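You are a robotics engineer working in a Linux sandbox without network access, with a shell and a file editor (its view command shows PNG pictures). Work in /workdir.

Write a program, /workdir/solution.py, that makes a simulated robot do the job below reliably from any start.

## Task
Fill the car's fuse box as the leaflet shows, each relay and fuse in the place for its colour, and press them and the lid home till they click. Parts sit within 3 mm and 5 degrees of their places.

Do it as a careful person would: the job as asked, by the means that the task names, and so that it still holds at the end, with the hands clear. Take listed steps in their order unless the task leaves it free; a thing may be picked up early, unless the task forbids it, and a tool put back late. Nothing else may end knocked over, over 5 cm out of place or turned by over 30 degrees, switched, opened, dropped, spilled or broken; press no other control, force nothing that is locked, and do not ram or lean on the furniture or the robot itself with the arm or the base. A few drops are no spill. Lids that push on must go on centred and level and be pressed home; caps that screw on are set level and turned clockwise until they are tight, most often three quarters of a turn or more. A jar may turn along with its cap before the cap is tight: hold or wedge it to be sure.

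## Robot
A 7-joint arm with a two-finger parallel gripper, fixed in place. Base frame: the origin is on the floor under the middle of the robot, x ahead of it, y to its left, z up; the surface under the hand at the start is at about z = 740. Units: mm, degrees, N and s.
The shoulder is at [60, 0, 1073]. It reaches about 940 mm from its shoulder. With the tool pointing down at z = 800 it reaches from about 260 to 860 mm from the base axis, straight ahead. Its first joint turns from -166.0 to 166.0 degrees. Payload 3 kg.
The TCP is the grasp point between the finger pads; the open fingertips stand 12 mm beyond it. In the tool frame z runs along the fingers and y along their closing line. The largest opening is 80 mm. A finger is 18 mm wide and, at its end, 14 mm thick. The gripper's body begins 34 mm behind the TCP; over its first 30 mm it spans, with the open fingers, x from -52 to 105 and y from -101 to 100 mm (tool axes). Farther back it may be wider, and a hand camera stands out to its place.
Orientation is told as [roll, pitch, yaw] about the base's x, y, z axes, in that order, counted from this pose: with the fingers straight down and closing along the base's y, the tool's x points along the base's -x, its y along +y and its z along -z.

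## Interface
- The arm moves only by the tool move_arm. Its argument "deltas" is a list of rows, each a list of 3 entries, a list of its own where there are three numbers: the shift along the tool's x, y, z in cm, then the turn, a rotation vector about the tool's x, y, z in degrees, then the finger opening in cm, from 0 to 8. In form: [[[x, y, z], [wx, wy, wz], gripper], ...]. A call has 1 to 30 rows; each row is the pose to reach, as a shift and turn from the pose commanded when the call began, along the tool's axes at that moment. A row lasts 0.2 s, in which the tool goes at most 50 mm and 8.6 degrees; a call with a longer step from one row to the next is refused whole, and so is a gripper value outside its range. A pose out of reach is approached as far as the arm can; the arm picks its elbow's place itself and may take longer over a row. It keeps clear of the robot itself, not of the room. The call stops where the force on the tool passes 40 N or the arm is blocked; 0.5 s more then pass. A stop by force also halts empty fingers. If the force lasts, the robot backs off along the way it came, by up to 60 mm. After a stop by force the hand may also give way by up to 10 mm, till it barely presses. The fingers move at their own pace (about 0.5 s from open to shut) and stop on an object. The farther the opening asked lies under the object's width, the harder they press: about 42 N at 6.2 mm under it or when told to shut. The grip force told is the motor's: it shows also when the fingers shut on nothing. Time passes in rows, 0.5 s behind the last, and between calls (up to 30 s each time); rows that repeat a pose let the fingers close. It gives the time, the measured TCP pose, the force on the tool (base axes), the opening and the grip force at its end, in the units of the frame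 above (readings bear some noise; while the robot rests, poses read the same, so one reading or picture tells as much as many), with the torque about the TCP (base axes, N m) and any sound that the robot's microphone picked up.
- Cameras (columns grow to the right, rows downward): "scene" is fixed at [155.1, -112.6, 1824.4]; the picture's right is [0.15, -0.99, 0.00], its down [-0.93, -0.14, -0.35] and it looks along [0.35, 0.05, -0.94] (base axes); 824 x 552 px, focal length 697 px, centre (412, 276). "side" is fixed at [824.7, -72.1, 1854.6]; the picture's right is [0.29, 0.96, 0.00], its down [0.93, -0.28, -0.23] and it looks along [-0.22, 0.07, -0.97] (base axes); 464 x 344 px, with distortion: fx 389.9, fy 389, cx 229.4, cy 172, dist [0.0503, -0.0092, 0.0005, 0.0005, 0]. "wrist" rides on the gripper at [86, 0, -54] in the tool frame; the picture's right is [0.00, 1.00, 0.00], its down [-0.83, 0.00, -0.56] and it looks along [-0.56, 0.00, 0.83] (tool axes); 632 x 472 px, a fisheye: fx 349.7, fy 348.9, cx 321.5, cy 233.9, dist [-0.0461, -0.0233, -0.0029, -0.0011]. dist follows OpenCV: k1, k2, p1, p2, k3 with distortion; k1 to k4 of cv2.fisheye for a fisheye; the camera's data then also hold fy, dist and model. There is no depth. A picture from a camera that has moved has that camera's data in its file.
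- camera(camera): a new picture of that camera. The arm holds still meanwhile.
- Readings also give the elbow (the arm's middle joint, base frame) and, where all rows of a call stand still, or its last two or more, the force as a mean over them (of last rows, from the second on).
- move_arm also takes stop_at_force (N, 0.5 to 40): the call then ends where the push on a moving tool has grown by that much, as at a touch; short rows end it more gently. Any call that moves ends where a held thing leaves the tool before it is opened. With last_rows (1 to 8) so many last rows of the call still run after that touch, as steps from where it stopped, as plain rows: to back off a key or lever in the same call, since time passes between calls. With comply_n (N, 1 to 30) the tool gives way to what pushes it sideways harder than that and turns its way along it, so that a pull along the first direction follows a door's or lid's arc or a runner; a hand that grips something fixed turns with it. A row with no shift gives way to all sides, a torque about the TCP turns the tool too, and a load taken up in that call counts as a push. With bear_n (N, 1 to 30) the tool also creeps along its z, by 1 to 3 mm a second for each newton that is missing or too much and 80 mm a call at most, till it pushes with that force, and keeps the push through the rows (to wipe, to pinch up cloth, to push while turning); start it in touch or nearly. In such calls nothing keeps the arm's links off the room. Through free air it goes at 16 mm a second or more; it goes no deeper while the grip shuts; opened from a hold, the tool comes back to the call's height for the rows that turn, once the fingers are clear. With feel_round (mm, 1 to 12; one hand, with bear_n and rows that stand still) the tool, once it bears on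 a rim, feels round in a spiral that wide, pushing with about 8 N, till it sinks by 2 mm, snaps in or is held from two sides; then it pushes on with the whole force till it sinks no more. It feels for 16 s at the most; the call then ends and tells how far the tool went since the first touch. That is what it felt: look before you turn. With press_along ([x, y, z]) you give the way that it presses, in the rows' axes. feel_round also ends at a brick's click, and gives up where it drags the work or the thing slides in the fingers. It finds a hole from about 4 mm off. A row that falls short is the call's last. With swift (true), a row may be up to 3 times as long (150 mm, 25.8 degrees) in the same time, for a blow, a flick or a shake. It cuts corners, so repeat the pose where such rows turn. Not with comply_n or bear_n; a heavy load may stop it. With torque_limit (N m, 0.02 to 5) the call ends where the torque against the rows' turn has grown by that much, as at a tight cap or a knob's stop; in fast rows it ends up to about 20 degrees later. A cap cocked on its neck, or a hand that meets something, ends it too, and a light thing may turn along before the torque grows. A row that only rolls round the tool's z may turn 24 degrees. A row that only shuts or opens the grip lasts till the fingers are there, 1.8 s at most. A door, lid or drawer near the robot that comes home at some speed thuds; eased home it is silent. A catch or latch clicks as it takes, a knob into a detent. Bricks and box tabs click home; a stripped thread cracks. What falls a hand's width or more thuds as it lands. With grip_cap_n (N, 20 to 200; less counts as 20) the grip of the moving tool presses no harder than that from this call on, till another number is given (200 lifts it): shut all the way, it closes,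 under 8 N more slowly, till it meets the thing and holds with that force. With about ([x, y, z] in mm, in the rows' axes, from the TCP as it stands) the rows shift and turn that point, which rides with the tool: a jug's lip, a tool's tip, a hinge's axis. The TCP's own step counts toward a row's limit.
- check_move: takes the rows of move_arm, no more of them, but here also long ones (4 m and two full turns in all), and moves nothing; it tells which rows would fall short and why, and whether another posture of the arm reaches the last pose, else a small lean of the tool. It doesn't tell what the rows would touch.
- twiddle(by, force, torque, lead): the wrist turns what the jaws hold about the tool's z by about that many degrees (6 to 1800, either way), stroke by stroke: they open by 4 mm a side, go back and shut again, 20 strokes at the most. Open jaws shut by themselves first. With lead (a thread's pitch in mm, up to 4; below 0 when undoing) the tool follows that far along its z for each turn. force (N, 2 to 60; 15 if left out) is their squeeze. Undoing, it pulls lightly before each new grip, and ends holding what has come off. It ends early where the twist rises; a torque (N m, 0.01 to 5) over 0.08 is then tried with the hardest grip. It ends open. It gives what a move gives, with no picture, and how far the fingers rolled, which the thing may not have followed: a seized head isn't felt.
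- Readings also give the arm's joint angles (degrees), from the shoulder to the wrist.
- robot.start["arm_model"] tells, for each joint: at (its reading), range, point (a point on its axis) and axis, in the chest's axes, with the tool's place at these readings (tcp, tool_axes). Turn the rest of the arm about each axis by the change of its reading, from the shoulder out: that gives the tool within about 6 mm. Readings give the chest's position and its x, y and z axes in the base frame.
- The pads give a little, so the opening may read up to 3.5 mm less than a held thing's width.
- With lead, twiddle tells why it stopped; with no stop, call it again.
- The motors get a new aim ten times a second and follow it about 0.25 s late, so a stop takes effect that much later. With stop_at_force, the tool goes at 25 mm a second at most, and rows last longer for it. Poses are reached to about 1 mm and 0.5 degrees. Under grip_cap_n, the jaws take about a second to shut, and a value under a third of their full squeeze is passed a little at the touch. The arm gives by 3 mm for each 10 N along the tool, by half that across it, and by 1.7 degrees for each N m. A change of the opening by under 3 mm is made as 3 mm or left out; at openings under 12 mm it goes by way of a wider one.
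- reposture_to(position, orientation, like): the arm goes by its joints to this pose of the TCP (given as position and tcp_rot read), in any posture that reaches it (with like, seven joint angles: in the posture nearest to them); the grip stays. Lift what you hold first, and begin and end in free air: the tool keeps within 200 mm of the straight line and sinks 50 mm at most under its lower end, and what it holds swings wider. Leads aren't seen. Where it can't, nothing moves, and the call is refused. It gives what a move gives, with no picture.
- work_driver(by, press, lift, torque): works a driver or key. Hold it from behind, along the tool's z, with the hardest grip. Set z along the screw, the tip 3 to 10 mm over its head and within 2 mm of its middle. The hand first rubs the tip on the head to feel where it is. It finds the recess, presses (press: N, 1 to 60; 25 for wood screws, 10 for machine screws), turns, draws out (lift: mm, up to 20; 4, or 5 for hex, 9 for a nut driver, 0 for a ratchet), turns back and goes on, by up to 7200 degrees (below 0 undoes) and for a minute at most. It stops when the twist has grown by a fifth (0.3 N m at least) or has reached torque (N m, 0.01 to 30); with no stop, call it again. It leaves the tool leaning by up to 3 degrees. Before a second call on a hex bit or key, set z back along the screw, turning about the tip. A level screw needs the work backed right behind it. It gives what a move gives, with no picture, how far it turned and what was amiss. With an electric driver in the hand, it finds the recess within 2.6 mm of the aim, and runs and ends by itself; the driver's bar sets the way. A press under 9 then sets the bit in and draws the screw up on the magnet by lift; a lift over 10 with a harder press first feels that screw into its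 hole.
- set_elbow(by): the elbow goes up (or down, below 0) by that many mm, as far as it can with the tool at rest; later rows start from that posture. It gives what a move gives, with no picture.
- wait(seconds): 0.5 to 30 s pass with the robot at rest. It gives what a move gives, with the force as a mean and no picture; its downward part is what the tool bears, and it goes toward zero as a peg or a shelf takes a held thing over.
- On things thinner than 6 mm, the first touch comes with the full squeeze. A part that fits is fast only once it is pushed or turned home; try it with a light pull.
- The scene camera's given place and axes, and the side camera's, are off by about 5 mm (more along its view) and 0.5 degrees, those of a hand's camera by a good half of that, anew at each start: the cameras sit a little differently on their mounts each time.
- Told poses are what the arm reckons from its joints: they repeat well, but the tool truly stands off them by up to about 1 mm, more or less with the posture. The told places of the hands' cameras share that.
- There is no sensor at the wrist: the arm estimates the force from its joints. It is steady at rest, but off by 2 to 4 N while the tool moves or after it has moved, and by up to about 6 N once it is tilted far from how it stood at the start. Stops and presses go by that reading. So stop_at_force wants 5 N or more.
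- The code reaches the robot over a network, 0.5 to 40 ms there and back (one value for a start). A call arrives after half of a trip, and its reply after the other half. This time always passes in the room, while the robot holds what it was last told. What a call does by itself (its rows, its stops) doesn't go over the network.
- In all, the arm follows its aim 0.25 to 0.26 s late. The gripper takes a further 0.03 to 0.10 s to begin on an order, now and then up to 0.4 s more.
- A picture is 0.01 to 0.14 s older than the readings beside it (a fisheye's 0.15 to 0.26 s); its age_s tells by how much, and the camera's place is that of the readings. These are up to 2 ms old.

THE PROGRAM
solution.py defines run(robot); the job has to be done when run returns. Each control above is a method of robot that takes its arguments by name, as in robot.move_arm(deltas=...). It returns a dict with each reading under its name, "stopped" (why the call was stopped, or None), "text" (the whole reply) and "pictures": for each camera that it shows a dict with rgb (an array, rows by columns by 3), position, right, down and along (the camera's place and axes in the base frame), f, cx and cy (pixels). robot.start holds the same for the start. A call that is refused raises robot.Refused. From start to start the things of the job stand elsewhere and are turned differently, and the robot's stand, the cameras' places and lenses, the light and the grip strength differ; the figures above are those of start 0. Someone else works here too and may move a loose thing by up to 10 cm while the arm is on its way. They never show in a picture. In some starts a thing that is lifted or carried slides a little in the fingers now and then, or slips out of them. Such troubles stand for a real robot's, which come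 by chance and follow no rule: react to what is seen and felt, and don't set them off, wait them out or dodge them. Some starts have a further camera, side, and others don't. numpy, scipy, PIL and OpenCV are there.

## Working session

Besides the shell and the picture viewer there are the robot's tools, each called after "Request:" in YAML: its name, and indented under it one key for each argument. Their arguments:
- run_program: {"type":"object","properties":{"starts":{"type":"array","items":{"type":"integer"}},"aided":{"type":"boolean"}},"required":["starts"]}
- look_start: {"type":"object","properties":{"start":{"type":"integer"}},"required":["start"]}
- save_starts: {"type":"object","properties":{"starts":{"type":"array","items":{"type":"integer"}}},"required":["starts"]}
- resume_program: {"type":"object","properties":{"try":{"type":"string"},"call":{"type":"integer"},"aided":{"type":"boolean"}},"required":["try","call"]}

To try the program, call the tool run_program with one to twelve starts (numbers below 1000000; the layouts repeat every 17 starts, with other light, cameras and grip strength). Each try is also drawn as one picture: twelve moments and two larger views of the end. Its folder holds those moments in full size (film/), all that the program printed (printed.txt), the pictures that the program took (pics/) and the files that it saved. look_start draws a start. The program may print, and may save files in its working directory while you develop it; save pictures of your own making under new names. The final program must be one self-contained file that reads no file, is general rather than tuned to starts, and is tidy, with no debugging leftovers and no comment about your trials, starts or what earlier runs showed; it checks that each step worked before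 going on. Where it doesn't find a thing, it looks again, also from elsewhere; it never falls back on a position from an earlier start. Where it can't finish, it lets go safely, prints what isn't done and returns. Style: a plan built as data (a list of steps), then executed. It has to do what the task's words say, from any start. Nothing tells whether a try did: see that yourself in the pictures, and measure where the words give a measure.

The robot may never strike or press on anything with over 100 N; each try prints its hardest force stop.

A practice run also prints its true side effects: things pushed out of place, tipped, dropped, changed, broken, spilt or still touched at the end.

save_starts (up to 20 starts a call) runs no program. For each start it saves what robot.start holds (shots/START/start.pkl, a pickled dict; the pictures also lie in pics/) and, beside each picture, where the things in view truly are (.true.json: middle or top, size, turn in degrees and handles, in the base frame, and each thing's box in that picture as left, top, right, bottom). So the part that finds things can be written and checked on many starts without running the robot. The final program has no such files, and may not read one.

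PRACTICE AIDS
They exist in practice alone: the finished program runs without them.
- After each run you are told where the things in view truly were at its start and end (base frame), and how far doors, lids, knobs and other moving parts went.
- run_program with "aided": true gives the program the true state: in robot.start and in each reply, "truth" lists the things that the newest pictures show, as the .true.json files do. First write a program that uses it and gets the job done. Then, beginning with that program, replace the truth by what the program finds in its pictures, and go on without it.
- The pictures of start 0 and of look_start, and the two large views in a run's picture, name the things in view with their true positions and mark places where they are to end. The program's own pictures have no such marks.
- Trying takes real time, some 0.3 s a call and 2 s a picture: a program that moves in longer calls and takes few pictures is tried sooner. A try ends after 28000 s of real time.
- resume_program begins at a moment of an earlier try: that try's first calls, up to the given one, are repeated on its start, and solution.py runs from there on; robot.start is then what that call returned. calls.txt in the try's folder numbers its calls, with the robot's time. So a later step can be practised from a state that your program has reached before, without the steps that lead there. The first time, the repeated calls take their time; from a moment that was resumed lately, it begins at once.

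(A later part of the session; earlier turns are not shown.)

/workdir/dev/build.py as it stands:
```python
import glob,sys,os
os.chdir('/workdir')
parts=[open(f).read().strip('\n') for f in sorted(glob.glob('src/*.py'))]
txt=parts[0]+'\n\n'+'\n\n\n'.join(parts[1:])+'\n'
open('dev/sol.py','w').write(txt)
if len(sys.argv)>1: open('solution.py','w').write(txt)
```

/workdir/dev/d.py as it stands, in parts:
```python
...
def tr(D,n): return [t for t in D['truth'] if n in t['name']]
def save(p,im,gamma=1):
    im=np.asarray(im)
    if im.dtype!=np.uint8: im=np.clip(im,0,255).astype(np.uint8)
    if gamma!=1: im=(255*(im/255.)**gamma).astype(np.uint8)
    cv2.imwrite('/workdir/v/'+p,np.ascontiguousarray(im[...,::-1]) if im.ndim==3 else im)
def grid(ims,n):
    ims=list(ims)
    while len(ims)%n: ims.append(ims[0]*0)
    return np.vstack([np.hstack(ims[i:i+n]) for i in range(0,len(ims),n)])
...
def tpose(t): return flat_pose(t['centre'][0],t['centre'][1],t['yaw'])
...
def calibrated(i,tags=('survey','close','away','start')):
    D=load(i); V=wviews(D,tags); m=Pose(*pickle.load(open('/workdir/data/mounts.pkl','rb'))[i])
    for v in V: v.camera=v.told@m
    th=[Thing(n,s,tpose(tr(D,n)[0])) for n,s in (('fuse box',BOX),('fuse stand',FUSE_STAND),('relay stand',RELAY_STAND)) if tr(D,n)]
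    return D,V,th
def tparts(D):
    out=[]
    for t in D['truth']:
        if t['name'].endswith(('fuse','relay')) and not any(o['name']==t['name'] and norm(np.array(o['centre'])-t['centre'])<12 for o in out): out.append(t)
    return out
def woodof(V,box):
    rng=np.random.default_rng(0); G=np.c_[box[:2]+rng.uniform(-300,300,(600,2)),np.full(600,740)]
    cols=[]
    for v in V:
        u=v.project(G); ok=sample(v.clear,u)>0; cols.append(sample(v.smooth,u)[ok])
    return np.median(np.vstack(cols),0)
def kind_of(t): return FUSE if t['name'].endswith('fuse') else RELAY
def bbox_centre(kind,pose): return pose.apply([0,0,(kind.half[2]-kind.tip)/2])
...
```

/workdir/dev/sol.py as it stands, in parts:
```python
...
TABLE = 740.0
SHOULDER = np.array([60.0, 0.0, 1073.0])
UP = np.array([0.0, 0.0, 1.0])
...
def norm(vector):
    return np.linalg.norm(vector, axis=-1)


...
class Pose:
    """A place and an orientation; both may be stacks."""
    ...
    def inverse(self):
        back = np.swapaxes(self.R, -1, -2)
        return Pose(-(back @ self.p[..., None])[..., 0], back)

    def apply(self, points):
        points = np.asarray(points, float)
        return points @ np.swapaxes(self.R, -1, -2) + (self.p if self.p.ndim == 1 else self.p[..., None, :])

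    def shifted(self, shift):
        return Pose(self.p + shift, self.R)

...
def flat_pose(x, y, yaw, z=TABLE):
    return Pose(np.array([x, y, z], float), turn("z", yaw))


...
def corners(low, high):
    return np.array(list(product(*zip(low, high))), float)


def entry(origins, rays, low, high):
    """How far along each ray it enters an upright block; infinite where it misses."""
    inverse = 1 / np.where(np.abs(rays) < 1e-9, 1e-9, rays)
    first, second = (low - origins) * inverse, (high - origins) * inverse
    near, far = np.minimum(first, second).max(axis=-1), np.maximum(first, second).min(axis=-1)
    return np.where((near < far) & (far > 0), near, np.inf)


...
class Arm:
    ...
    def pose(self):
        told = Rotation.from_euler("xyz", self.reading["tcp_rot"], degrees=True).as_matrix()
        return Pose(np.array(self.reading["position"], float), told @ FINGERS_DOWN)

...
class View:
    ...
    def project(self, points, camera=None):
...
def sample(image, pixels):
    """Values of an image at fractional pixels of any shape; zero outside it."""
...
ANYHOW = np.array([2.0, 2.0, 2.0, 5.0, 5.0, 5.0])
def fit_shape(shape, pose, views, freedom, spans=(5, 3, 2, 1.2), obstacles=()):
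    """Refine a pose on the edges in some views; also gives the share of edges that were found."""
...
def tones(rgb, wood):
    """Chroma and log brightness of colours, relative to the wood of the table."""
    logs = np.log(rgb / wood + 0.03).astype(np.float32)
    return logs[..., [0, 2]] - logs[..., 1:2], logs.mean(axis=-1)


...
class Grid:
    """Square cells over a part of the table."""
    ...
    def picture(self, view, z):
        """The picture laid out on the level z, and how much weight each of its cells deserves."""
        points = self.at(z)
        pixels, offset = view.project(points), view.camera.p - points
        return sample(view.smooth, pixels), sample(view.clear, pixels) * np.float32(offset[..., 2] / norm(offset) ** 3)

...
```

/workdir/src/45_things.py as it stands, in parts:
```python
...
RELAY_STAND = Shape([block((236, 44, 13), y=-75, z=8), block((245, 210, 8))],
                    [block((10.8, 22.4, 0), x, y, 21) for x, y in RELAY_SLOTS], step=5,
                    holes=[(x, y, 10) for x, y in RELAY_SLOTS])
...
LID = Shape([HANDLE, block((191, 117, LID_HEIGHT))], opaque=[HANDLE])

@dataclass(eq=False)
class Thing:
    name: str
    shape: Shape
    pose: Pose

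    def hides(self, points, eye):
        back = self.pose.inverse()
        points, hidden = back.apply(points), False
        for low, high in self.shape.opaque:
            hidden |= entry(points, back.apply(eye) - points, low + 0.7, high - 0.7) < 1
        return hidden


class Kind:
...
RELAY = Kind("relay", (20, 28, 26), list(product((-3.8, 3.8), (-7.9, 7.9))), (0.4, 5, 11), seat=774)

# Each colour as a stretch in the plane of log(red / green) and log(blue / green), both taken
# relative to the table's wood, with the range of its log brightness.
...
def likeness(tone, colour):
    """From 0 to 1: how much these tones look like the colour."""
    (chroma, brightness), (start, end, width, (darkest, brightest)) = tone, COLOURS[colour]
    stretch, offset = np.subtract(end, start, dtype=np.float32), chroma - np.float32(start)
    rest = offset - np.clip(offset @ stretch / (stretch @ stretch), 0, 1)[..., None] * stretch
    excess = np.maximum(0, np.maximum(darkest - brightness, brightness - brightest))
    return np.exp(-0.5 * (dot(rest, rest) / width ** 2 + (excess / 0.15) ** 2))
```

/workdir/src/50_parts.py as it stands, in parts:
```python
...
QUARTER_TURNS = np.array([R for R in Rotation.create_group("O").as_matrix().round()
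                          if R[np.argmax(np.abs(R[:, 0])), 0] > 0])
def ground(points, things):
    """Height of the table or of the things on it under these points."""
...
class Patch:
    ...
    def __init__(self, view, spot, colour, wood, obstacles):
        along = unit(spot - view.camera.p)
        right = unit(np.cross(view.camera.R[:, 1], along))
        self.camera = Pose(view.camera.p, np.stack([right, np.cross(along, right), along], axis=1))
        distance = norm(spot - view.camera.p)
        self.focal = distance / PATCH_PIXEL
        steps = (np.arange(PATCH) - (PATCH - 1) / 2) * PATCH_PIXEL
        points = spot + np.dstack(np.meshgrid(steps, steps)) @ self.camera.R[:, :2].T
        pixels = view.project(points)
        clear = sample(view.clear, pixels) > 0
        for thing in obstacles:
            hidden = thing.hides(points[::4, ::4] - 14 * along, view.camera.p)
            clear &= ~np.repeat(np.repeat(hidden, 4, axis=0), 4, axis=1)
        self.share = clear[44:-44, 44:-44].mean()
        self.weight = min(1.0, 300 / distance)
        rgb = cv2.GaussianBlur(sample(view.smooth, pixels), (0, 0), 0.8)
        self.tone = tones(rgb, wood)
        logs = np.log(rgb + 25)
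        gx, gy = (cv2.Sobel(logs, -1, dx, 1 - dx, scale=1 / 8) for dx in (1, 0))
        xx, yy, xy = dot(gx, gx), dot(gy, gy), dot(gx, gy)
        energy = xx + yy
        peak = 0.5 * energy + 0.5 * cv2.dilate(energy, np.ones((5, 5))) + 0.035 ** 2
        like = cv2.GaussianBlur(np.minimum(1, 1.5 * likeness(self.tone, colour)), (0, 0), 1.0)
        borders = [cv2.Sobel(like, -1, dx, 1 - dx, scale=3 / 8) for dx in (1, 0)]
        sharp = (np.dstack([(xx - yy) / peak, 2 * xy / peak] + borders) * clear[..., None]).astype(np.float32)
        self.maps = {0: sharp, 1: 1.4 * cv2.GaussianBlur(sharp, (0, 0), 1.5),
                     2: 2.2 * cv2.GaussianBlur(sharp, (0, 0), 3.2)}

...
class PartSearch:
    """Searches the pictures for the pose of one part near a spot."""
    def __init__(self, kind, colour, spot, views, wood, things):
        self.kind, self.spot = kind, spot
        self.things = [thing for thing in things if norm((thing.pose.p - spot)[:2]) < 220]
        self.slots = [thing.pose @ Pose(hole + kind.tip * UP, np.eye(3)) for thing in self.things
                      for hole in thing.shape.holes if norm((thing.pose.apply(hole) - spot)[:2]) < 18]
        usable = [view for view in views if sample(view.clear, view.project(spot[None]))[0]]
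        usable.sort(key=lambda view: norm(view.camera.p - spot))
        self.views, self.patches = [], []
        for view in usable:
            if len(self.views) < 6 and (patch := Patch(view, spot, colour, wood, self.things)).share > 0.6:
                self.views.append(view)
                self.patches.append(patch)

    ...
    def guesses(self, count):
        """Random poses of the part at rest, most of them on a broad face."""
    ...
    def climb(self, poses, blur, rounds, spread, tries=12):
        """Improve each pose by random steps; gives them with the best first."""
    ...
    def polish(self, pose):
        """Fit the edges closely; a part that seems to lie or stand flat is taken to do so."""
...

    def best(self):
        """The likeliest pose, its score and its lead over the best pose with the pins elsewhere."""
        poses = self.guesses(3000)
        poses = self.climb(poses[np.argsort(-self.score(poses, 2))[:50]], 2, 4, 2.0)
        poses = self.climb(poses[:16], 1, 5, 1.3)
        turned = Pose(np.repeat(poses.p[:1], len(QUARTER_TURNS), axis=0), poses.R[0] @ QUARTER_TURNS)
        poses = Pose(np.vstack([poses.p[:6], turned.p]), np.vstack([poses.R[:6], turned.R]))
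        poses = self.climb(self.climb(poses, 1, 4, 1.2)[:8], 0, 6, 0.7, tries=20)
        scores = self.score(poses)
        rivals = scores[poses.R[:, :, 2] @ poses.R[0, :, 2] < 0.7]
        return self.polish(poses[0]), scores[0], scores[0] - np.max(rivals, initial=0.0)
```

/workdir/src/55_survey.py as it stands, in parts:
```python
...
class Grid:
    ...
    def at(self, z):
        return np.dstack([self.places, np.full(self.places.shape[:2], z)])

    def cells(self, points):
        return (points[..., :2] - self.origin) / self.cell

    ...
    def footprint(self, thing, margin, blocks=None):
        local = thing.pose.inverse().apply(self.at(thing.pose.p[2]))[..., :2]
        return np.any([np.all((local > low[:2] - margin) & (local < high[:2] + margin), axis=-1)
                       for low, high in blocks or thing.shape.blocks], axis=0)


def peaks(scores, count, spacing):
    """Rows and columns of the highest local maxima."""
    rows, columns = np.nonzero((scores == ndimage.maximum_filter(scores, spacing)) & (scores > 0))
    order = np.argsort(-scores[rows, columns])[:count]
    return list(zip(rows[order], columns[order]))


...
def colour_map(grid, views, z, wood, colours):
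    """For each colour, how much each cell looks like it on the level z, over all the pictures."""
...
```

View /workdir/v/a.png

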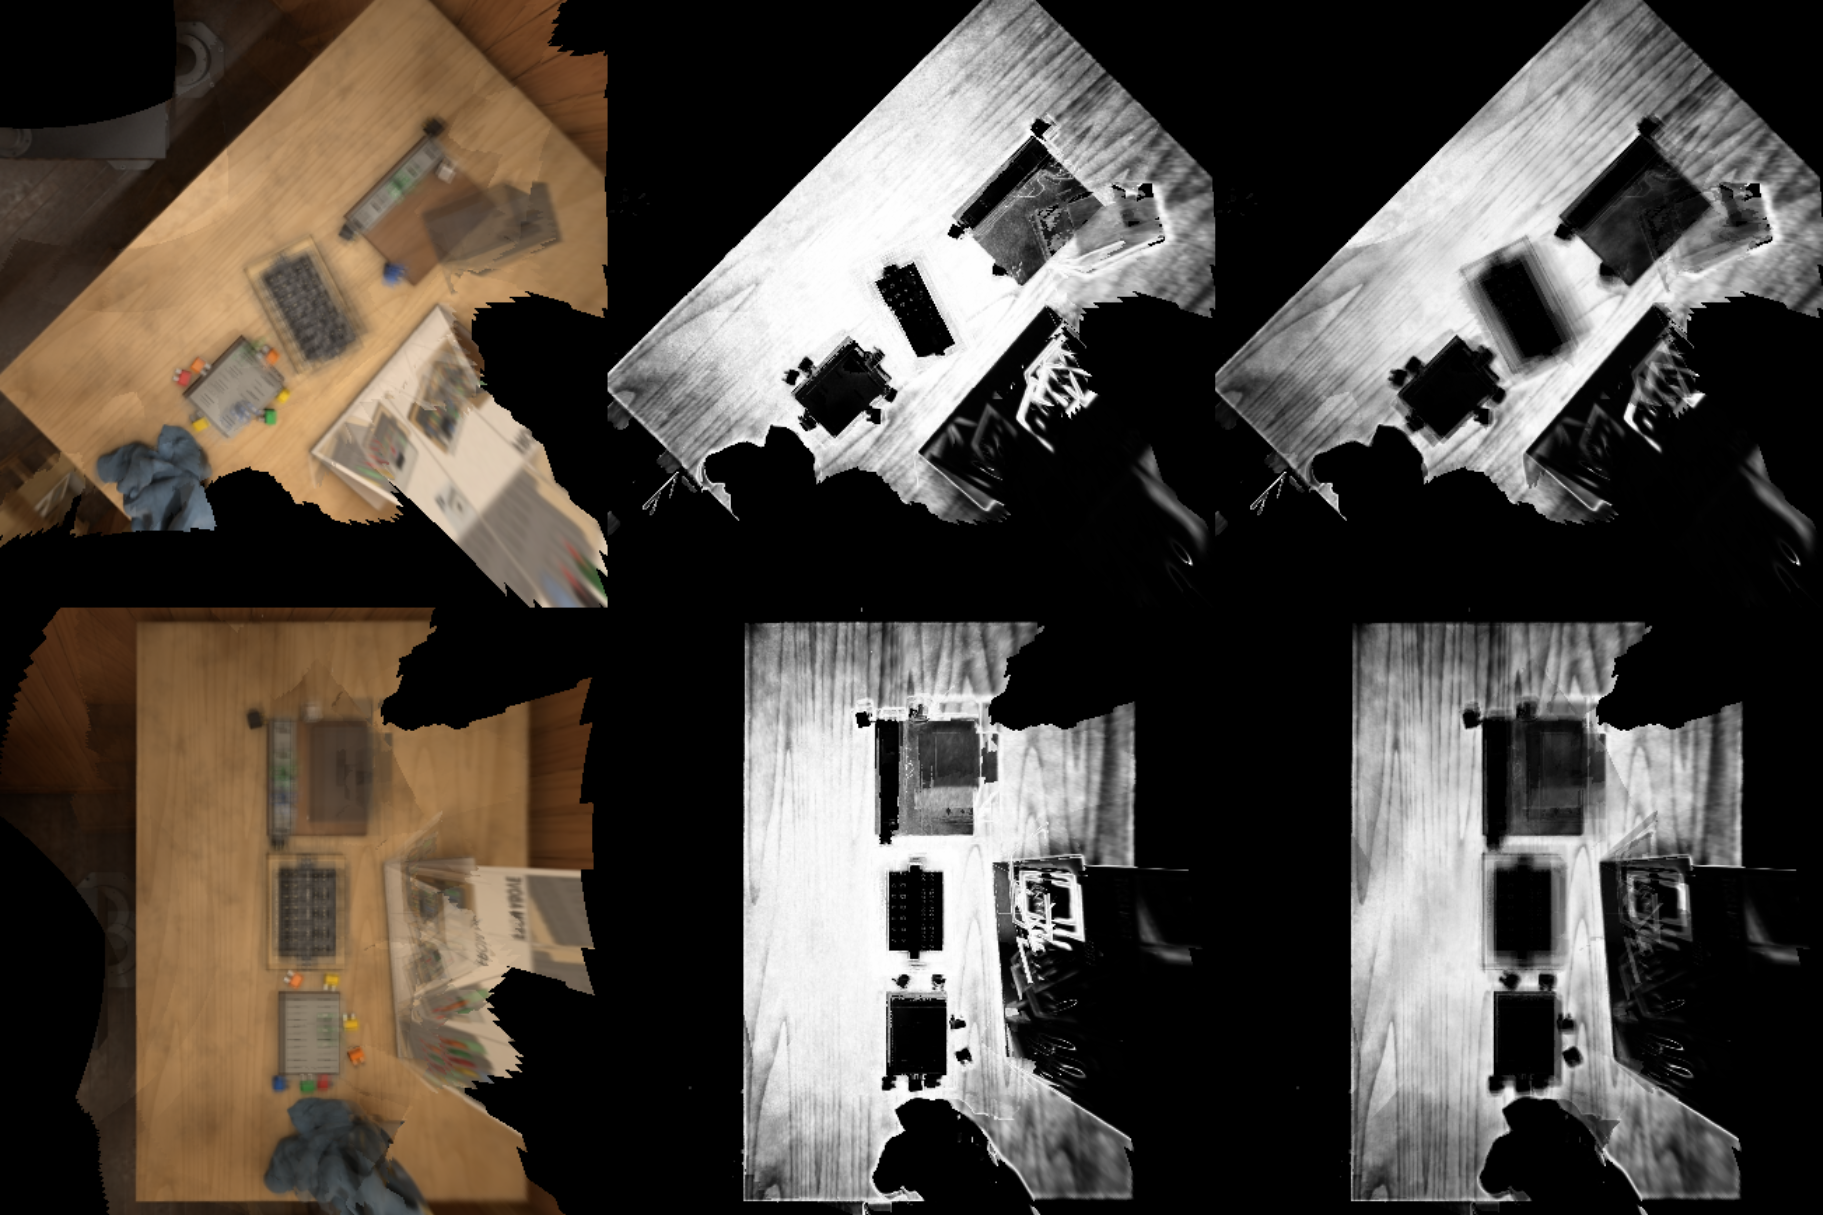

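```bash
cd /workdir/dev; cat > t9.py <<'E'
from d import *
ims=[]; dd=[]; hh=[]
for i in (3,4,7,8,12,13):
    D,V,th=calibrated(i); wood=woodof([v for v in V if v.kind=='survey'],th[0].pose.p)
    fs=th[1].pose; c=fs.apply([-210,10,0.]); g=Grid(c,150,1.5)
    V=[v for v in V if norm(v.camera.p-c)<520]
    best=np.full(g.places.shape[:2],-9.); bz=best*0
    for z in np.arange(0,130,2.5):
        P=[g.picture(v,740.+z) for v in V]; I=np.array([np.log(p[0].mean(2)+20) for p in P]); w=np.array([cv2.erode(np.float32(p[1]>0),np.ones((9,9))) for p in P])
        I=np.array([x-cv2.GaussianBlur(x,(0,0),3) for x in I]); I=np.array([x/np.sqrt(cv2.GaussianBlur(x*x,(0,0),3)+.015**2) for x in I])*w
        n=w.sum(0); sc=cv2.GaussianBlur(((I.sum(0)**2-(I*I).sum(0))/np.maximum(n*(n-1),6)).astype(np.float32),(0,0),2.5)
        bz[sc>best]=z; best=np.maximum(best,sc)
    P=[g.picture(v,740.) for v in V]; rgb=np.array([p[0] for p in P]); w=np.array([p[1] for p in P])
    mean=(rgb*w[...,None]).sum(0)/(w.sum(0)[...,None]+1e-12)
    ch,br=tones(rgb,wood); blue=((ch[...,1]-ch[...,0]>.45)|(w==0)).all(0)&(w.sum(0)>0); blue=ndimage.binary_opening(ndimage.binary_fill_holes(blue),iterations=8)
    d=ndimage.distance_transform_edt(blue)*1.5; ok=blue&(best>.3); dd+=list(d[ok]); hh+=list(bz[ok])
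    hm=cv2.applyColorMap((bz*2).astype(np.uint8),cv2.COLORMAP_TURBO)[...,::-1]*(best>.25)[...,None]
    ims+=[mean*1.3,hm]
dd=np.array(dd);hh=np.array(hh)
for a in range(0,90,8):
    s=(dd>a)&(dd<=a+8)
    if s.any(): print(a,np.percentile(hh[s],[10,50,90,98]))
save('a.png',cv2.resize(grid(ims,6).astype(np.float32),None,fx=1.4,fy=1.4))
E
python3 t9.py
```

```text
0 [ 7.5 30.  60.  82.5]
8 [ 7.5 35.  60.  80. ]
16 [10.  45.  62.5 72.5]
24 [12.5 40.  55.  62.5]
32 [17.5 32.5 40.  42.5]
40 [ 0. 10. 15. 15.]
48 [10. 10. 10. 10.]
```

View /workdir/v/a.png

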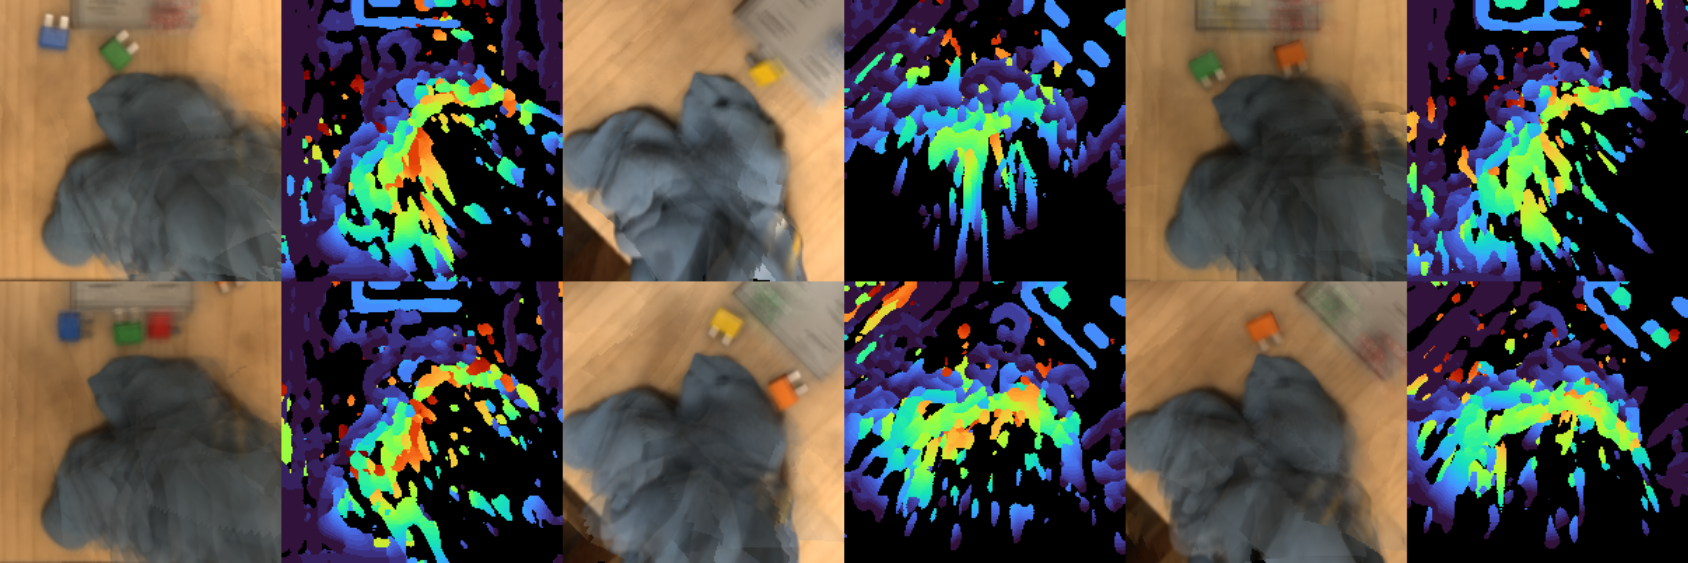

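```bash
cd /workdir && python3 - <<'E'
s=open('src/50_parts.py').read()
s=s.replace('''        self.tone = tones(rgb, wood)
''','')
s=s.replace("likeness(self.tone, colour)","likeness(tones(rgb, wood), colour)")
s=s.replace('''        self.kind, self.spot = kind, spot
''','''        self.kind, self.colour, self.spot, self.wood = kind, colour, spot, wood
''')
s=s[:s.index('    def best(self):')]+'''    def tint(self, pose):
        """How much the body at this pose looks like the colour that is sought."""
        points = pose.apply(0.55 * corners(-self.kind.half, self.kind.half))
        rgb = np.array([sample(view.smooth, view.project(points)) for view in self.views])
        return likeness(tones(rgb, self.wood), self.colour).mean()

    def best(self, hint=None):
        """The likeliest pose, and its score as a share of what a fully seen outline gives."""
        if not self.views:
            return None, 0.0
        poses = self.guesses(3000)
        poses = self.climb(poses[np.argsort(-self.score(poses, 2))[:50]], 2, 4, 2.0)
        poses = self.climb(poses[:16], 1, 5, 1.3)[:6]
        if hint is not None:
            poses.p[-1], poses.R[-1] = hint.p, hint.R
        poses = Pose(np.vstack([poses.p, np.repeat(poses.p[:1], len(QUARTER_TURNS), axis=0)]),
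                     np.vstack([poses.R, poses.R[0] @ QUARTER_TURNS]))
        poses = self.climb(self.climb(poses, 1, 4, 1.2)[:8], 0, 6, 0.7, tries=20)
        return self.polish(poses[0]), self.score(poses[:1])[0] / (7 * self.kind.half.sum())
'''
open('src/50_parts.py','w').write(s)
s=open('src/45_things.py').read()
s=s.replace('''# Each colour as''','''
@dataclass(eq=False)
class Part:
    kind: Kind
    colour: str
    pose: Pose = None
    score: float = 0.0

    @property
    def name(self):
        return f"{self.colour} {self.kind.name}"


# Each colour as''')
open('src/45_things.py','w').write(s)
E
cat >> src/55_survey.py <<'E'


def wood_colour(views, middle):
    """The colour of the table top, which fills most of the surroundings of this place."""
    grid = Grid(middle, 330, 20)
    pictures = [grid.picture(view, TABLE) for view in views]
    return np.median(np.vstack([rgb[weight > 0] for rgb, weight in pictures]), axis=0)


class Surroundings:
    """The table's outline and the height of whatever stands on it besides the things of the job."""

    def __init__(self, views, wood, things):
        self.grid = grid = Grid(things[0].pose.p, 800, 4.0)
        bare, blue, seen = (np.zeros(grid.places.shape[:2]) for _ in range(3))
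        for view in views:
            rgb, weight = grid.picture(view, TABLE)
            chroma, brightness = tones(rgb, wood)
            shade = (chroma[..., 0] - chroma[..., 1]) / 2
            tint = chroma[..., 0] + 0.6 * chroma[..., 1]
            weight = np.sqrt(weight)
            bare += weight * (np.abs(tint) < 0.065) * (shade > -0.075) * (shade < 0.16) * (brightness > -0.8)
            blue += weight * (shade < -0.27)
            seen += weight
        free = ndimage.binary_opening(bare > 0.3 * seen, iterations=2)
        for thing in things:
            free |= grid.footprint(thing, 30 if thing.shape is LID else 14)
        labels, _ = ndimage.label(free)
        free = labels == np.bincount(labels[free]).argmax()
        (x, y), sides, yaw = cv2.minAreaRect(np.float32(grid.places[free]))
        self.table, self.half = flat_pose(x, y, yaw), np.array(sides) / 2
        base = self.table.inverse().apply(SHOULDER)[:2]
        across = np.argmax(np.abs(base) - self.half)
        before = self.table.inverse().apply(grid.at(TABLE))[..., across] * np.sign(base[across]) > self.half[across] - 40
        self.taken = ndimage.binary_opening(~free & ~before, ndimage.generate_binary_structure(2, 2), iterations=6)
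        self.taken = ndimage.binary_dilation(self.taken, iterations=5, mask=~free & ~before)
        inward = ndimage.distance_transform_edt(self.taken) * grid.cell
        cloth = ndimage.binary_opening(blue > 0.5 * seen, iterations=3)
        near_cloth = ndimage.distance_transform_edt(~cloth) * grid.cell < 90
        self.heights = np.float32(self.taken * np.where(near_cloth, np.minimum(120, 18 + 1.3 * inward),
                                                        np.minimum(290, 20 + 4 * inward)))

    def height(self, points):
        return TABLE + sample(self.heights, self.grid.cells(points))

    def inside(self, points):
        """How far these points are within the table's edge."""
        return np.min(self.half - np.abs(self.table.inverse().apply(points)[..., :2]), axis=-1)


def find_parts(wanted, known, views, middle, radius, wood, things, around):
    """Poses for the wanted parts among the spots of their colour that no known part takes."""
    grid = Grid(middle, radius, 3.0)
    colours = {part.colour for part in wanted}
    allowed = (around.height(grid.at(TABLE)) < TABLE + 35) & (around.inside(grid.at(TABLE)) > 0)
    for part in known:
        allowed &= norm(grid.places - part.pose.p[:2]) > 13
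    spots = {colour: [] for colour in colours}
    for z in (TABLE + 11, TABLE + 34, TABLE + 57):
        rise = z - ground(grid.at(TABLE), things)
        level_ok = allowed & (rise > 0) & (rise < (27 if z > TABLE + 40 else 28))
        for colour, likely in colour_map(grid, views, z, wood, colours).items():
            contrast = (ndimage.uniform_filter(likely, 5) - 0.9 * ndimage.uniform_filter(likely, 19)) * level_ok
            spots[colour] += [(contrast[cell], np.append(grid.places[cell], z)) for cell in peaks(contrast, 6, 7)]
    slots = [thing.pose.apply(hole + RELAY.tip * UP) for thing in things if thing.shape is RELAY_STAND
             for hole in thing.shape.holes]
    fits = []
    for colour, ranked in spots.items():
        kinds = [part.kind for part in wanted if part.colour == colour]
        chosen = []
        for contrast, spot in sorted(ranked, key=lambda entry: -entry[0]):
            if contrast > 0.1 and len(chosen) < len(kinds) + 2 and all(norm((spot - c)[:2]) > 18 for c in chosen):
                chosen.append(spot)
        if colour == "white":
            chosen += [slot for slot in slots if norm((slot - middle)[:2]) < radius]
        for spot, kind in product(chosen, {part.kind for part in list(wanted) + list(known) if part.colour == colour}):
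            search = PartSearch(kind, colour, spot, views, wood, things)
            pose, score = search.best()
            if pose is not None:
                fits.append(Part(kind, colour, pose, score))
                fits[-1].tint = search.tint(pose)
    return fits
E
python3 dev/build.py; cd dev; cat > t10.py <<'E'
from d import *
ims=[]; allf=[]
for i in eval(sys.argv[1]):
    D,V,th=calibrated(i,('survey','start','away')); box=th[0].pose.p; wood=wood_colour(V,box); t0=time.time()
    t=tr(D,'lid')[0]; lp=tpose(t).shifted(6*UP); lp,q=fit_shape(LID,lp,V,ANYHOW); th.append(Thing('lid',LID,lp))
    S=Surroundings(V,wood,th); t1=time.time()
    im=cv2.applyColorMap(np.clip(S.heights*.85,0,255).astype(np.uint8),cv2.COLORMAP_TURBO)[...,::-1].copy(); im[S.inside(S.grid.at(740.))<0]//=2
    for t in th: im[S.grid.footprint(t,0)]=128
    P=tparts(D)
    for t in P: cv2.circle(im,tuple(S.grid.cells(np.array(t['centre'])).astype(int).tolist()),3,(255,255,255),-1)
    ims.append(cv2.resize(im[::-1],(300,300)))
    want=[Part(kind_of(t),t['name'].split()[0]) for t in P]
    F=find_parts(want,[],V,box,560,wood,th[:-1],S)
    for f in F:
        f.ok=any(t['name']==f.name and norm((np.array(t['centre'])-bbox_centre(f.kind,f.pose)))<5 for t in P)
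        f.near=[t['name'] for t in P if norm((np.array(t['centre'])-f.pose.p))<20]
    for t in P:
        if not any(t['name']==f.name and norm((np.array(t['centre'])-bbox_centre(f.kind,f.pose)))<5 for f in F): print('  miss',i,t['name'],t['centre'],t['tilt'],[(f.name,round(f.score,2),bbox_centre(f.kind,f.pose)-t['centre']) for f in F if norm(f.pose.p-t['centre'])<30 and f.name==t['name']])
    print(i,2*S.half,round(t1-t0,1),round(time.time()-t1,1),len(F),'weak true',[(f.name,round(f.score,2),round(f.tint,2)) for f in F if f.ok and (f.score<.5 or f.tint<.35)],'strong false',[(f.name,round(f.score,2),round(f.tint,2),f.near) for f in F if not f.ok and f.score>.35 and f.tint>.2 and not(f.near and any(g.ok and g.score>f.score and g.colour==f.colour and norm(g.pose.p-f.pose.p)<20 for g in F))])
save(sys.argv[2],grid(ims,5))
E
export OMP_NUM_THREADS=1 OPENBLAS_NUM_THREADS=1; (python3 t10.py "range(9)" a.png > /tmp/a.txt & python3 t10.py "range(9,17)" b.png >/tmp/b.txt; wait; cat /tmp/a.txt /tmp/b.txt | sed 's/np.float[0-9]*//g'); python3 -c "
import cv2,numpy as np
cv2.imwrite('../v/a.png',np.vstack([cv2.imread('../v/a.png'),cv2.imread('../v/b.png')]))"
```

```text
  miss 0 red fuse [645.0, 340.0, 767.0] 0 [('red fuse', (0.43), array([-0.68, -0.73, 14.44]))]
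  miss 0 black relay [555.0, -165.0, 768.0] 0 []
  miss 0 green relay [555.0, -265.0, 768.0] 0 [('green relay', (0.56), array([ 0.23, -0.18, 11.5 ]))]
0 [1279.94  839.49] 0.5 11.3 40 weak true [('green fuse', (0.47), (0.78)), ('yellow fuse', (0.49), (0.84)), ('black relay', (0.38), (0.89)), ('blue relay', (0.49), (0.87))] strong false [('green relay', (0.56), (0.85), ['green relay']), ('red fuse', (0.43), (0.82), ['red fuse'])]
  miss 1 green fuse [279.0, 619.0, 767.0] 0 [('green fuse', (0.52), array([ 0.87, -0.53, 13.2 ]))]
  miss 1 black relay [564.0, 232.0, 750.0] 90 []
  miss 1 green relay [688.0, 175.0, 768.0] 0 [('green relay', (0.55), array([ 0.64,  0.27, 11.5 ])), ('green relay', (0.34), array([ 0.57,  0.35, 11.5 ]))]
1 [ 840.16 1340.63] 0.4 10.3 38 weak true [('green fuse', (0.49), (0.81)), ('orange fuse', (0.35), (0.48)), ('black relay', (0.49), (0.78))] strong false [('green relay', (0.55), (0.87), ['green relay']), ('green fuse', (0.52), (0.91), ['green fuse'])]
  miss 2 blue fuse [395.0, 679.0, 767.0] 0 [('blue fuse', (0.51), array([-0.93,  0.71, 13.2 ]))]
  miss 2 yellow fuse [451.0, 621.0, 767.0] 0 [('yellow fuse', (0.49), array([-0.8 ,  1.06, 13.2 ]))]
  miss 2 green fuse [324.0, 666.0, 767.0] 0 [('green fuse', (0.46), array([-0.75,  0.09, 13.2 ]))]
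  miss 2 green fuse [423.0, 650.0, 767.0] 0 [('green fuse', (0.5), array([-0.98,  1.24, 13.2 ]))]
  miss 2 orange fuse [481.0, 659.0, 747.0] 98 [('orange fuse', (0.45), array([2.48, 0.08, 4.96])), ('orange fuse', (0.23), array([2.54, 2.23, 7.26]))]
  miss 2 green relay [732.0, 197.0, 768.0] 0 [('green relay', (0.48), array([-0.6 ,  0.18, 11.5 ])), ('green relay', (0.26), array([-0.73,  0.19, 11.5 ]))]
2 [ 845.7  1241.68] 0.4 9.8 35 weak true [('orange fuse', (0.38), (0.54)), ('black relay', (0.46), (0.84)), ('black relay', (0.47), (0.51)), ('blue relay', (0.5), (0.87)), ('red fuse', (0.4), (0.71))] strong false [('green fuse', (0.5), (0.92), ['green fuse']), ('green relay', (0.48), (0.74), ['green relay']), ('green fuse', (0.46), (0.73), ['green fuse']), ('yellow fuse', (0.49), (0.83), ['yellow fuse']), ('orange fuse', (0.45), (0.77), ['orange fuse']), ('blue fuse', (0.51), (0.89), ['blue fuse'])]
  miss 3 red fuse [645.0, 190.0, 767.0] 0 [('red fuse', (0.42), array([-0.15, -1.37, 13.2 ])), ('red fuse', (0.2), array([ 9.94,  9.25, 17.46]))]
3 [1252.  848.] 0.4 11.6 39 weak true [('white relay', (0.4), (0.69)), ('white relay', (0.39), (0.72)), ('black relay', (0.44), (0.67))] strong false [('red fuse', (0.42), (0.74), ['red fuse'])]
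  miss 4 green fuse [338.0, 611.0, 768.0] 0 [('green fuse', (0.42), array([ 0.82, -0.3 , 12.2 ]))]
  miss 4 black relay [555.0, 378.0, 750.0] 90 []
  miss 4 black relay [728.0, 151.0, 750.0] 90 []
  miss 4 green relay [651.0, 276.0, 768.0] 0 [('green relay', (0.54), array([-0.49, -1.26, 11.5 ])), ('green relay', (0.31), array([-0.54, -1.28, 11.5 ]))]
4 [ 818.16 1362.1 ] 0.4 10.9 38 weak true [('white relay', (0.48), (0.64)), ('orange fuse', (0.49), (0.61))] strong false [('green relay', (0.54), (0.92), ['green relay']), ('green fuse', (0.36), (0.87), ['green relay']), ('green fuse', (0.42), (0.72), ['green fuse'])]
  miss 5 red fuse [216.0, 767.0, 767.0] 0 [('red fuse', (0.49), array([-0.95, -0.35, 13.2 ])), ('red fuse', (0.18), array([-5.01,  9.52,  3.4 ]))]
  miss 5 white relay [722.0, 230.0, 756.0] 110 []
  miss 5 green relay [580.0, 276.0, 768.0] 0 [('green relay', (0.54), array([-0.8 , -0.42, 11.5 ])), ('green relay', (0.1), array([2.2 , 8.12, 7.  ]))]
5 [ 840.04 1275.62] 0.4 10.3 39 weak true [('yellow fuse', (0.37), (0.69)), ('yellow fuse', (0.46), (0.74)), ('black relay', (0.4), (0.95))] strong false [('green relay', (0.54), (0.86), ['green relay']), ('red fuse', (0.49), (0.79), ['red fuse'])]
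  miss 6 red fuse [392.0, 661.0, 767.0] 0 [('red fuse', (0.41), array([-0.41,  1.15, 13.2 ])), ('red fuse', (0.16), array([-2.42, 10.89,  5.38]))]
  miss 6 orange fuse [435.0, 534.0, 767.0] 0 [('orange fuse', (0.35), array([-0.84,  0.78, 13.2 ]))]
  miss 6 blue relay [738.0, 201.0, 768.0] 0 [('blue relay', (0.54), array([-0.54,  1.39, 11.5 ]))]
  miss 6 black relay [825.0, 36.0, 750.0] 90 []
6 [ 844.79 1255.75] 0.4 10.2 38 weak true [('green fuse', (0.5), (0.9)), ('yellow fuse', (0.44), (0.73))] strong false [('orange fuse', (0.35), (0.42), ['orange fuse']), ('blue relay', (0.54), (0.83), ['blue relay']), ('red fuse', (0.41), (0.77), ['red fuse'])]
  miss 7 red fuse [645.0, 390.0, 767.0] 0 [('red fuse', (0.49), array([-1.17,  1.25, 13.2 ]))]
  miss 7 black relay [555.0, -115.0, 768.0] 0 []
7 [1260.  848.] 0.4 11.2 40 weak true [('white relay', (0.5), (0.84)), ('black relay', (0.4), (0.9))] strong false [('red fuse', (0.49), (0.82), ['red fuse'])]
  miss 8 green fuse [645.0, 160.0, 767.0] 0 [('green fuse', (0.55), array([ 0.18,  0.34, 13.2 ]))]
  miss 8 black relay [549.0, -225.0, 752.0] 68 []
  miss 8 green relay [555.0, -365.0, 768.0] 0 [('green relay', (0.52), array([ 0.54,  0.28, 11.5 ])), ('green relay', (0.4), array([ 0.46,  0.24, 11.5 ]))]
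8 [ 840.41 1278.05] 0.4 11.7 40 weak true [('white relay', (0.45), (0.66)), ('white relay', (0.43), (0.66)), ('black relay', (0.38), (0.92)), ('blue relay', (0.5), (0.89))] strong false [('green fuse', (0.55), (0.95), ['green fuse']), ('green relay', (0.52), (0.88), ['green relay']), ('green relay', (0.4), (0.86), ['green relay']), ('orange fuse', (0.44), (0.32), [])]
  miss 9 orange fuse [329.0, 640.0, 767.0] 0 [('orange fuse', (0.37), array([ 0.27, -0.34, 13.2 ]))]
  miss 9 blue relay [615.0, 311.0, 768.0] 0 [('blue relay', (0.61), array([ 0.02, -0.  , 11.5 ]))]
9 [ 818.6  1350.02] 0.4 10.5 40 weak true [('green fuse', (0.47), (0.92)), ('black relay', (0.34), (0.9)), ('blue fuse', (0.39), (0.9))] strong false [('orange fuse', (0.37), (0.52), ['orange fuse']), ('green fuse', (0.55), (0.92), ['green relay']), ('black relay', (0.4), (0.69), []), ('blue relay', (0.61), (0.88), ['blue relay']), ('blue fuse', (0.37), (0.9), ['blue relay'])]
  miss 10 orange fuse [585.0, 110.0, 767.0] 0 [('orange fuse', (0.36), array([-0.56,  0.01, 13.2 ]))]
  miss 10 orange fuse [585.0, 70.0, 767.0] 0 [('orange fuse', (0.35), array([-0.16, -0.07, 13.2 ]))]
  miss 10 black relay [555.0, -315.0, 768.0] 0 []
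10 [ 844.94 1252.45] 0.4 10.6 36 weak true [('green relay', (0.37), (0.73)), ('white relay', (0.4), (0.79)), ('black relay', (0.44), (0.91)), ('blue relay', (0.49), (0.79))] strong false [('orange fuse', (0.36), (0.41), ['orange fuse'])]
  miss 11 green fuse [585.0, 290.0, 767.0] 0 [('green fuse', (0.54), array([-0.04,  0.98, 13.2 ])), ('green fuse', (0.16), array([ 2.06, 20.18, 10.26]))]
  miss 11 red fuse [645.0, 290.0, 767.0] 0 [('red fuse', (0.49), array([-0.09,  0.99, 13.2 ])), ('red fuse', (0.22), array([14.66,  8.56, -0.63]))]
  miss 11 blue relay [555.0, -265.0, 768.0] 0 [('blue relay', (0.58), array([-0.64,  0.86, 11.5 ]))]
  miss 11 black relay [514.0, -423.0, 752.0] 95 []
  miss 11 green relay [555.0, -315.0, 768.0] 0 [('green relay', (0.59), array([-0.55,  0.77, 11.5 ]))]
11 [1356.  844.] 0.4 10.4 38 weak true [] strong false [('green relay', (0.59), (0.88), ['green relay']), ('green fuse', (0.36), (0.84), ['green relay']), ('green fuse', (0.54), (0.87), ['green fuse']), ('blue relay', (0.58), (0.84), ['blue relay']), ('red fuse', (0.49), (0.79), ['red fuse'])]
  miss 12 green fuse [244.0, 654.0, 767.0] 0 [('green fuse', (0.53), array([-0.57, -0.77, 13.2 ])), ('green fuse', (0.15), array([-6.25, 23.48,  7.29]))]
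  miss 12 green fuse [343.0, 640.0, 767.0] 0 [('green fuse', (0.52), array([-0.71, -0.98, 13.2 ]))]
  miss 12 black relay [580.0, 276.0, 768.0] 0 []
  miss 12 green relay [651.0, 205.0, 768.0] 0 [('green relay', (0.54), array([-1.33, -1.03, 11.5 ]))]
12 [ 842.23 1436.79] 0.4 10.8 39 weak true [('black relay', (0.38), (0.92)), ('red fuse', (0.47), (0.93))] strong false [('green fuse', (0.52), (0.93), ['green fuse']), ('green fuse', (0.53), (0.93), ['green fuse']), ('green relay', (0.54), (0.85), ['green relay'])]
  miss 13 green fuse [244.0, 654.0, 767.0] 0 [('green fuse', (0.52), array([-1.08, -0.3 , 13.2 ])), ('green fuse', (0.13), array([-9.72, 18.95, 12.23]))]
  miss 13 red fuse [286.0, 696.0, 767.0] 0 [('red fuse', (0.48), array([-0.54,  0.11, 13.2 ])), ('red fuse', (0.22), array([-1.51, 14.69,  0.45]))]
  miss 13 green relay [651.0, 205.0, 768.0] 0 [('green relay', (0.57), array([-0.58,  0.2 , 11.5 ]))]
13 [ 866.22 1368.72] 0.4 10.6 39 weak true [('orange fuse', (0.48), (0.63)), ('black relay', (0.32), (0.78))] strong false [('green fuse', (0.52), (0.87), ['green fuse']), ('green relay', (0.57), (0.82), ['green relay']), ('white relay', (0.38), (0.91), []), ('red fuse', (0.48), (0.85), ['red fuse'])]
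14 [1238.85  842.87] 0.4 12.1 39 weak true [('green fuse', (0.5), (0.79)), ('green relay', (0.49), (0.85)), ('white relay', (0.44), (0.67)), ('yellow fuse', (0.47), (0.51)), ('black relay', (0.49), (0.94)), ('black relay', (0.49), (0.67))] strong false []
  miss 15 black relay [769.0, 55.0, 754.0] 90 []
15 [ 845.7  1252.99] 0.4 10.9 39 weak true [('green fuse', (0.48), (0.94)), ('black relay', (0.48), (0.63)), ('red fuse', (0.45), (0.93))] strong false [('green fuse', (0.57), (0.94), ['green relay'])]
  miss 16 orange fuse [635.0, 160.0, 767.0] 0 [('orange fuse', (0.34), array([ 0.67,  0.44, 13.2 ]))]
  miss 16 green fuse [651.0, 285.0, 748.0] 90 [('green fuse', (0.44), array([-0.13, -0.22,  5.17])), ('green fuse', (0.29), array([-0.89, -7.47, 11.72]))]
  miss 16 red fuse [695.0, 240.0, 767.0] 0 [('red fuse', (0.46), array([-0.04, -0.41, 15.21]))]
  miss 16 black relay [694.0, -504.0, 751.0] 95 []
  miss 16 green relay [605.0, -365.0, 768.0] 0 [('green relay', (0.53), array([ 0.66,  0.38, 11.5 ]))]
16 [ 847.56 1408.21] 0.4 11.7 41 weak true [('orange fuse', (0.44), (0.69)), ('green fuse', (0.47), (0.96)), ('white relay', (0.39), (0.76)), ('black relay', (0.42), (0.8))] strong false [('green fuse', (0.44), (0.95), ['green fuse']), ('green relay', (0.53), (0.91), ['green relay']), ('green fuse', (0.38), (0.89), ['green relay']), ('red fuse', (0.46), (0.77), ['red fuse'])]
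```

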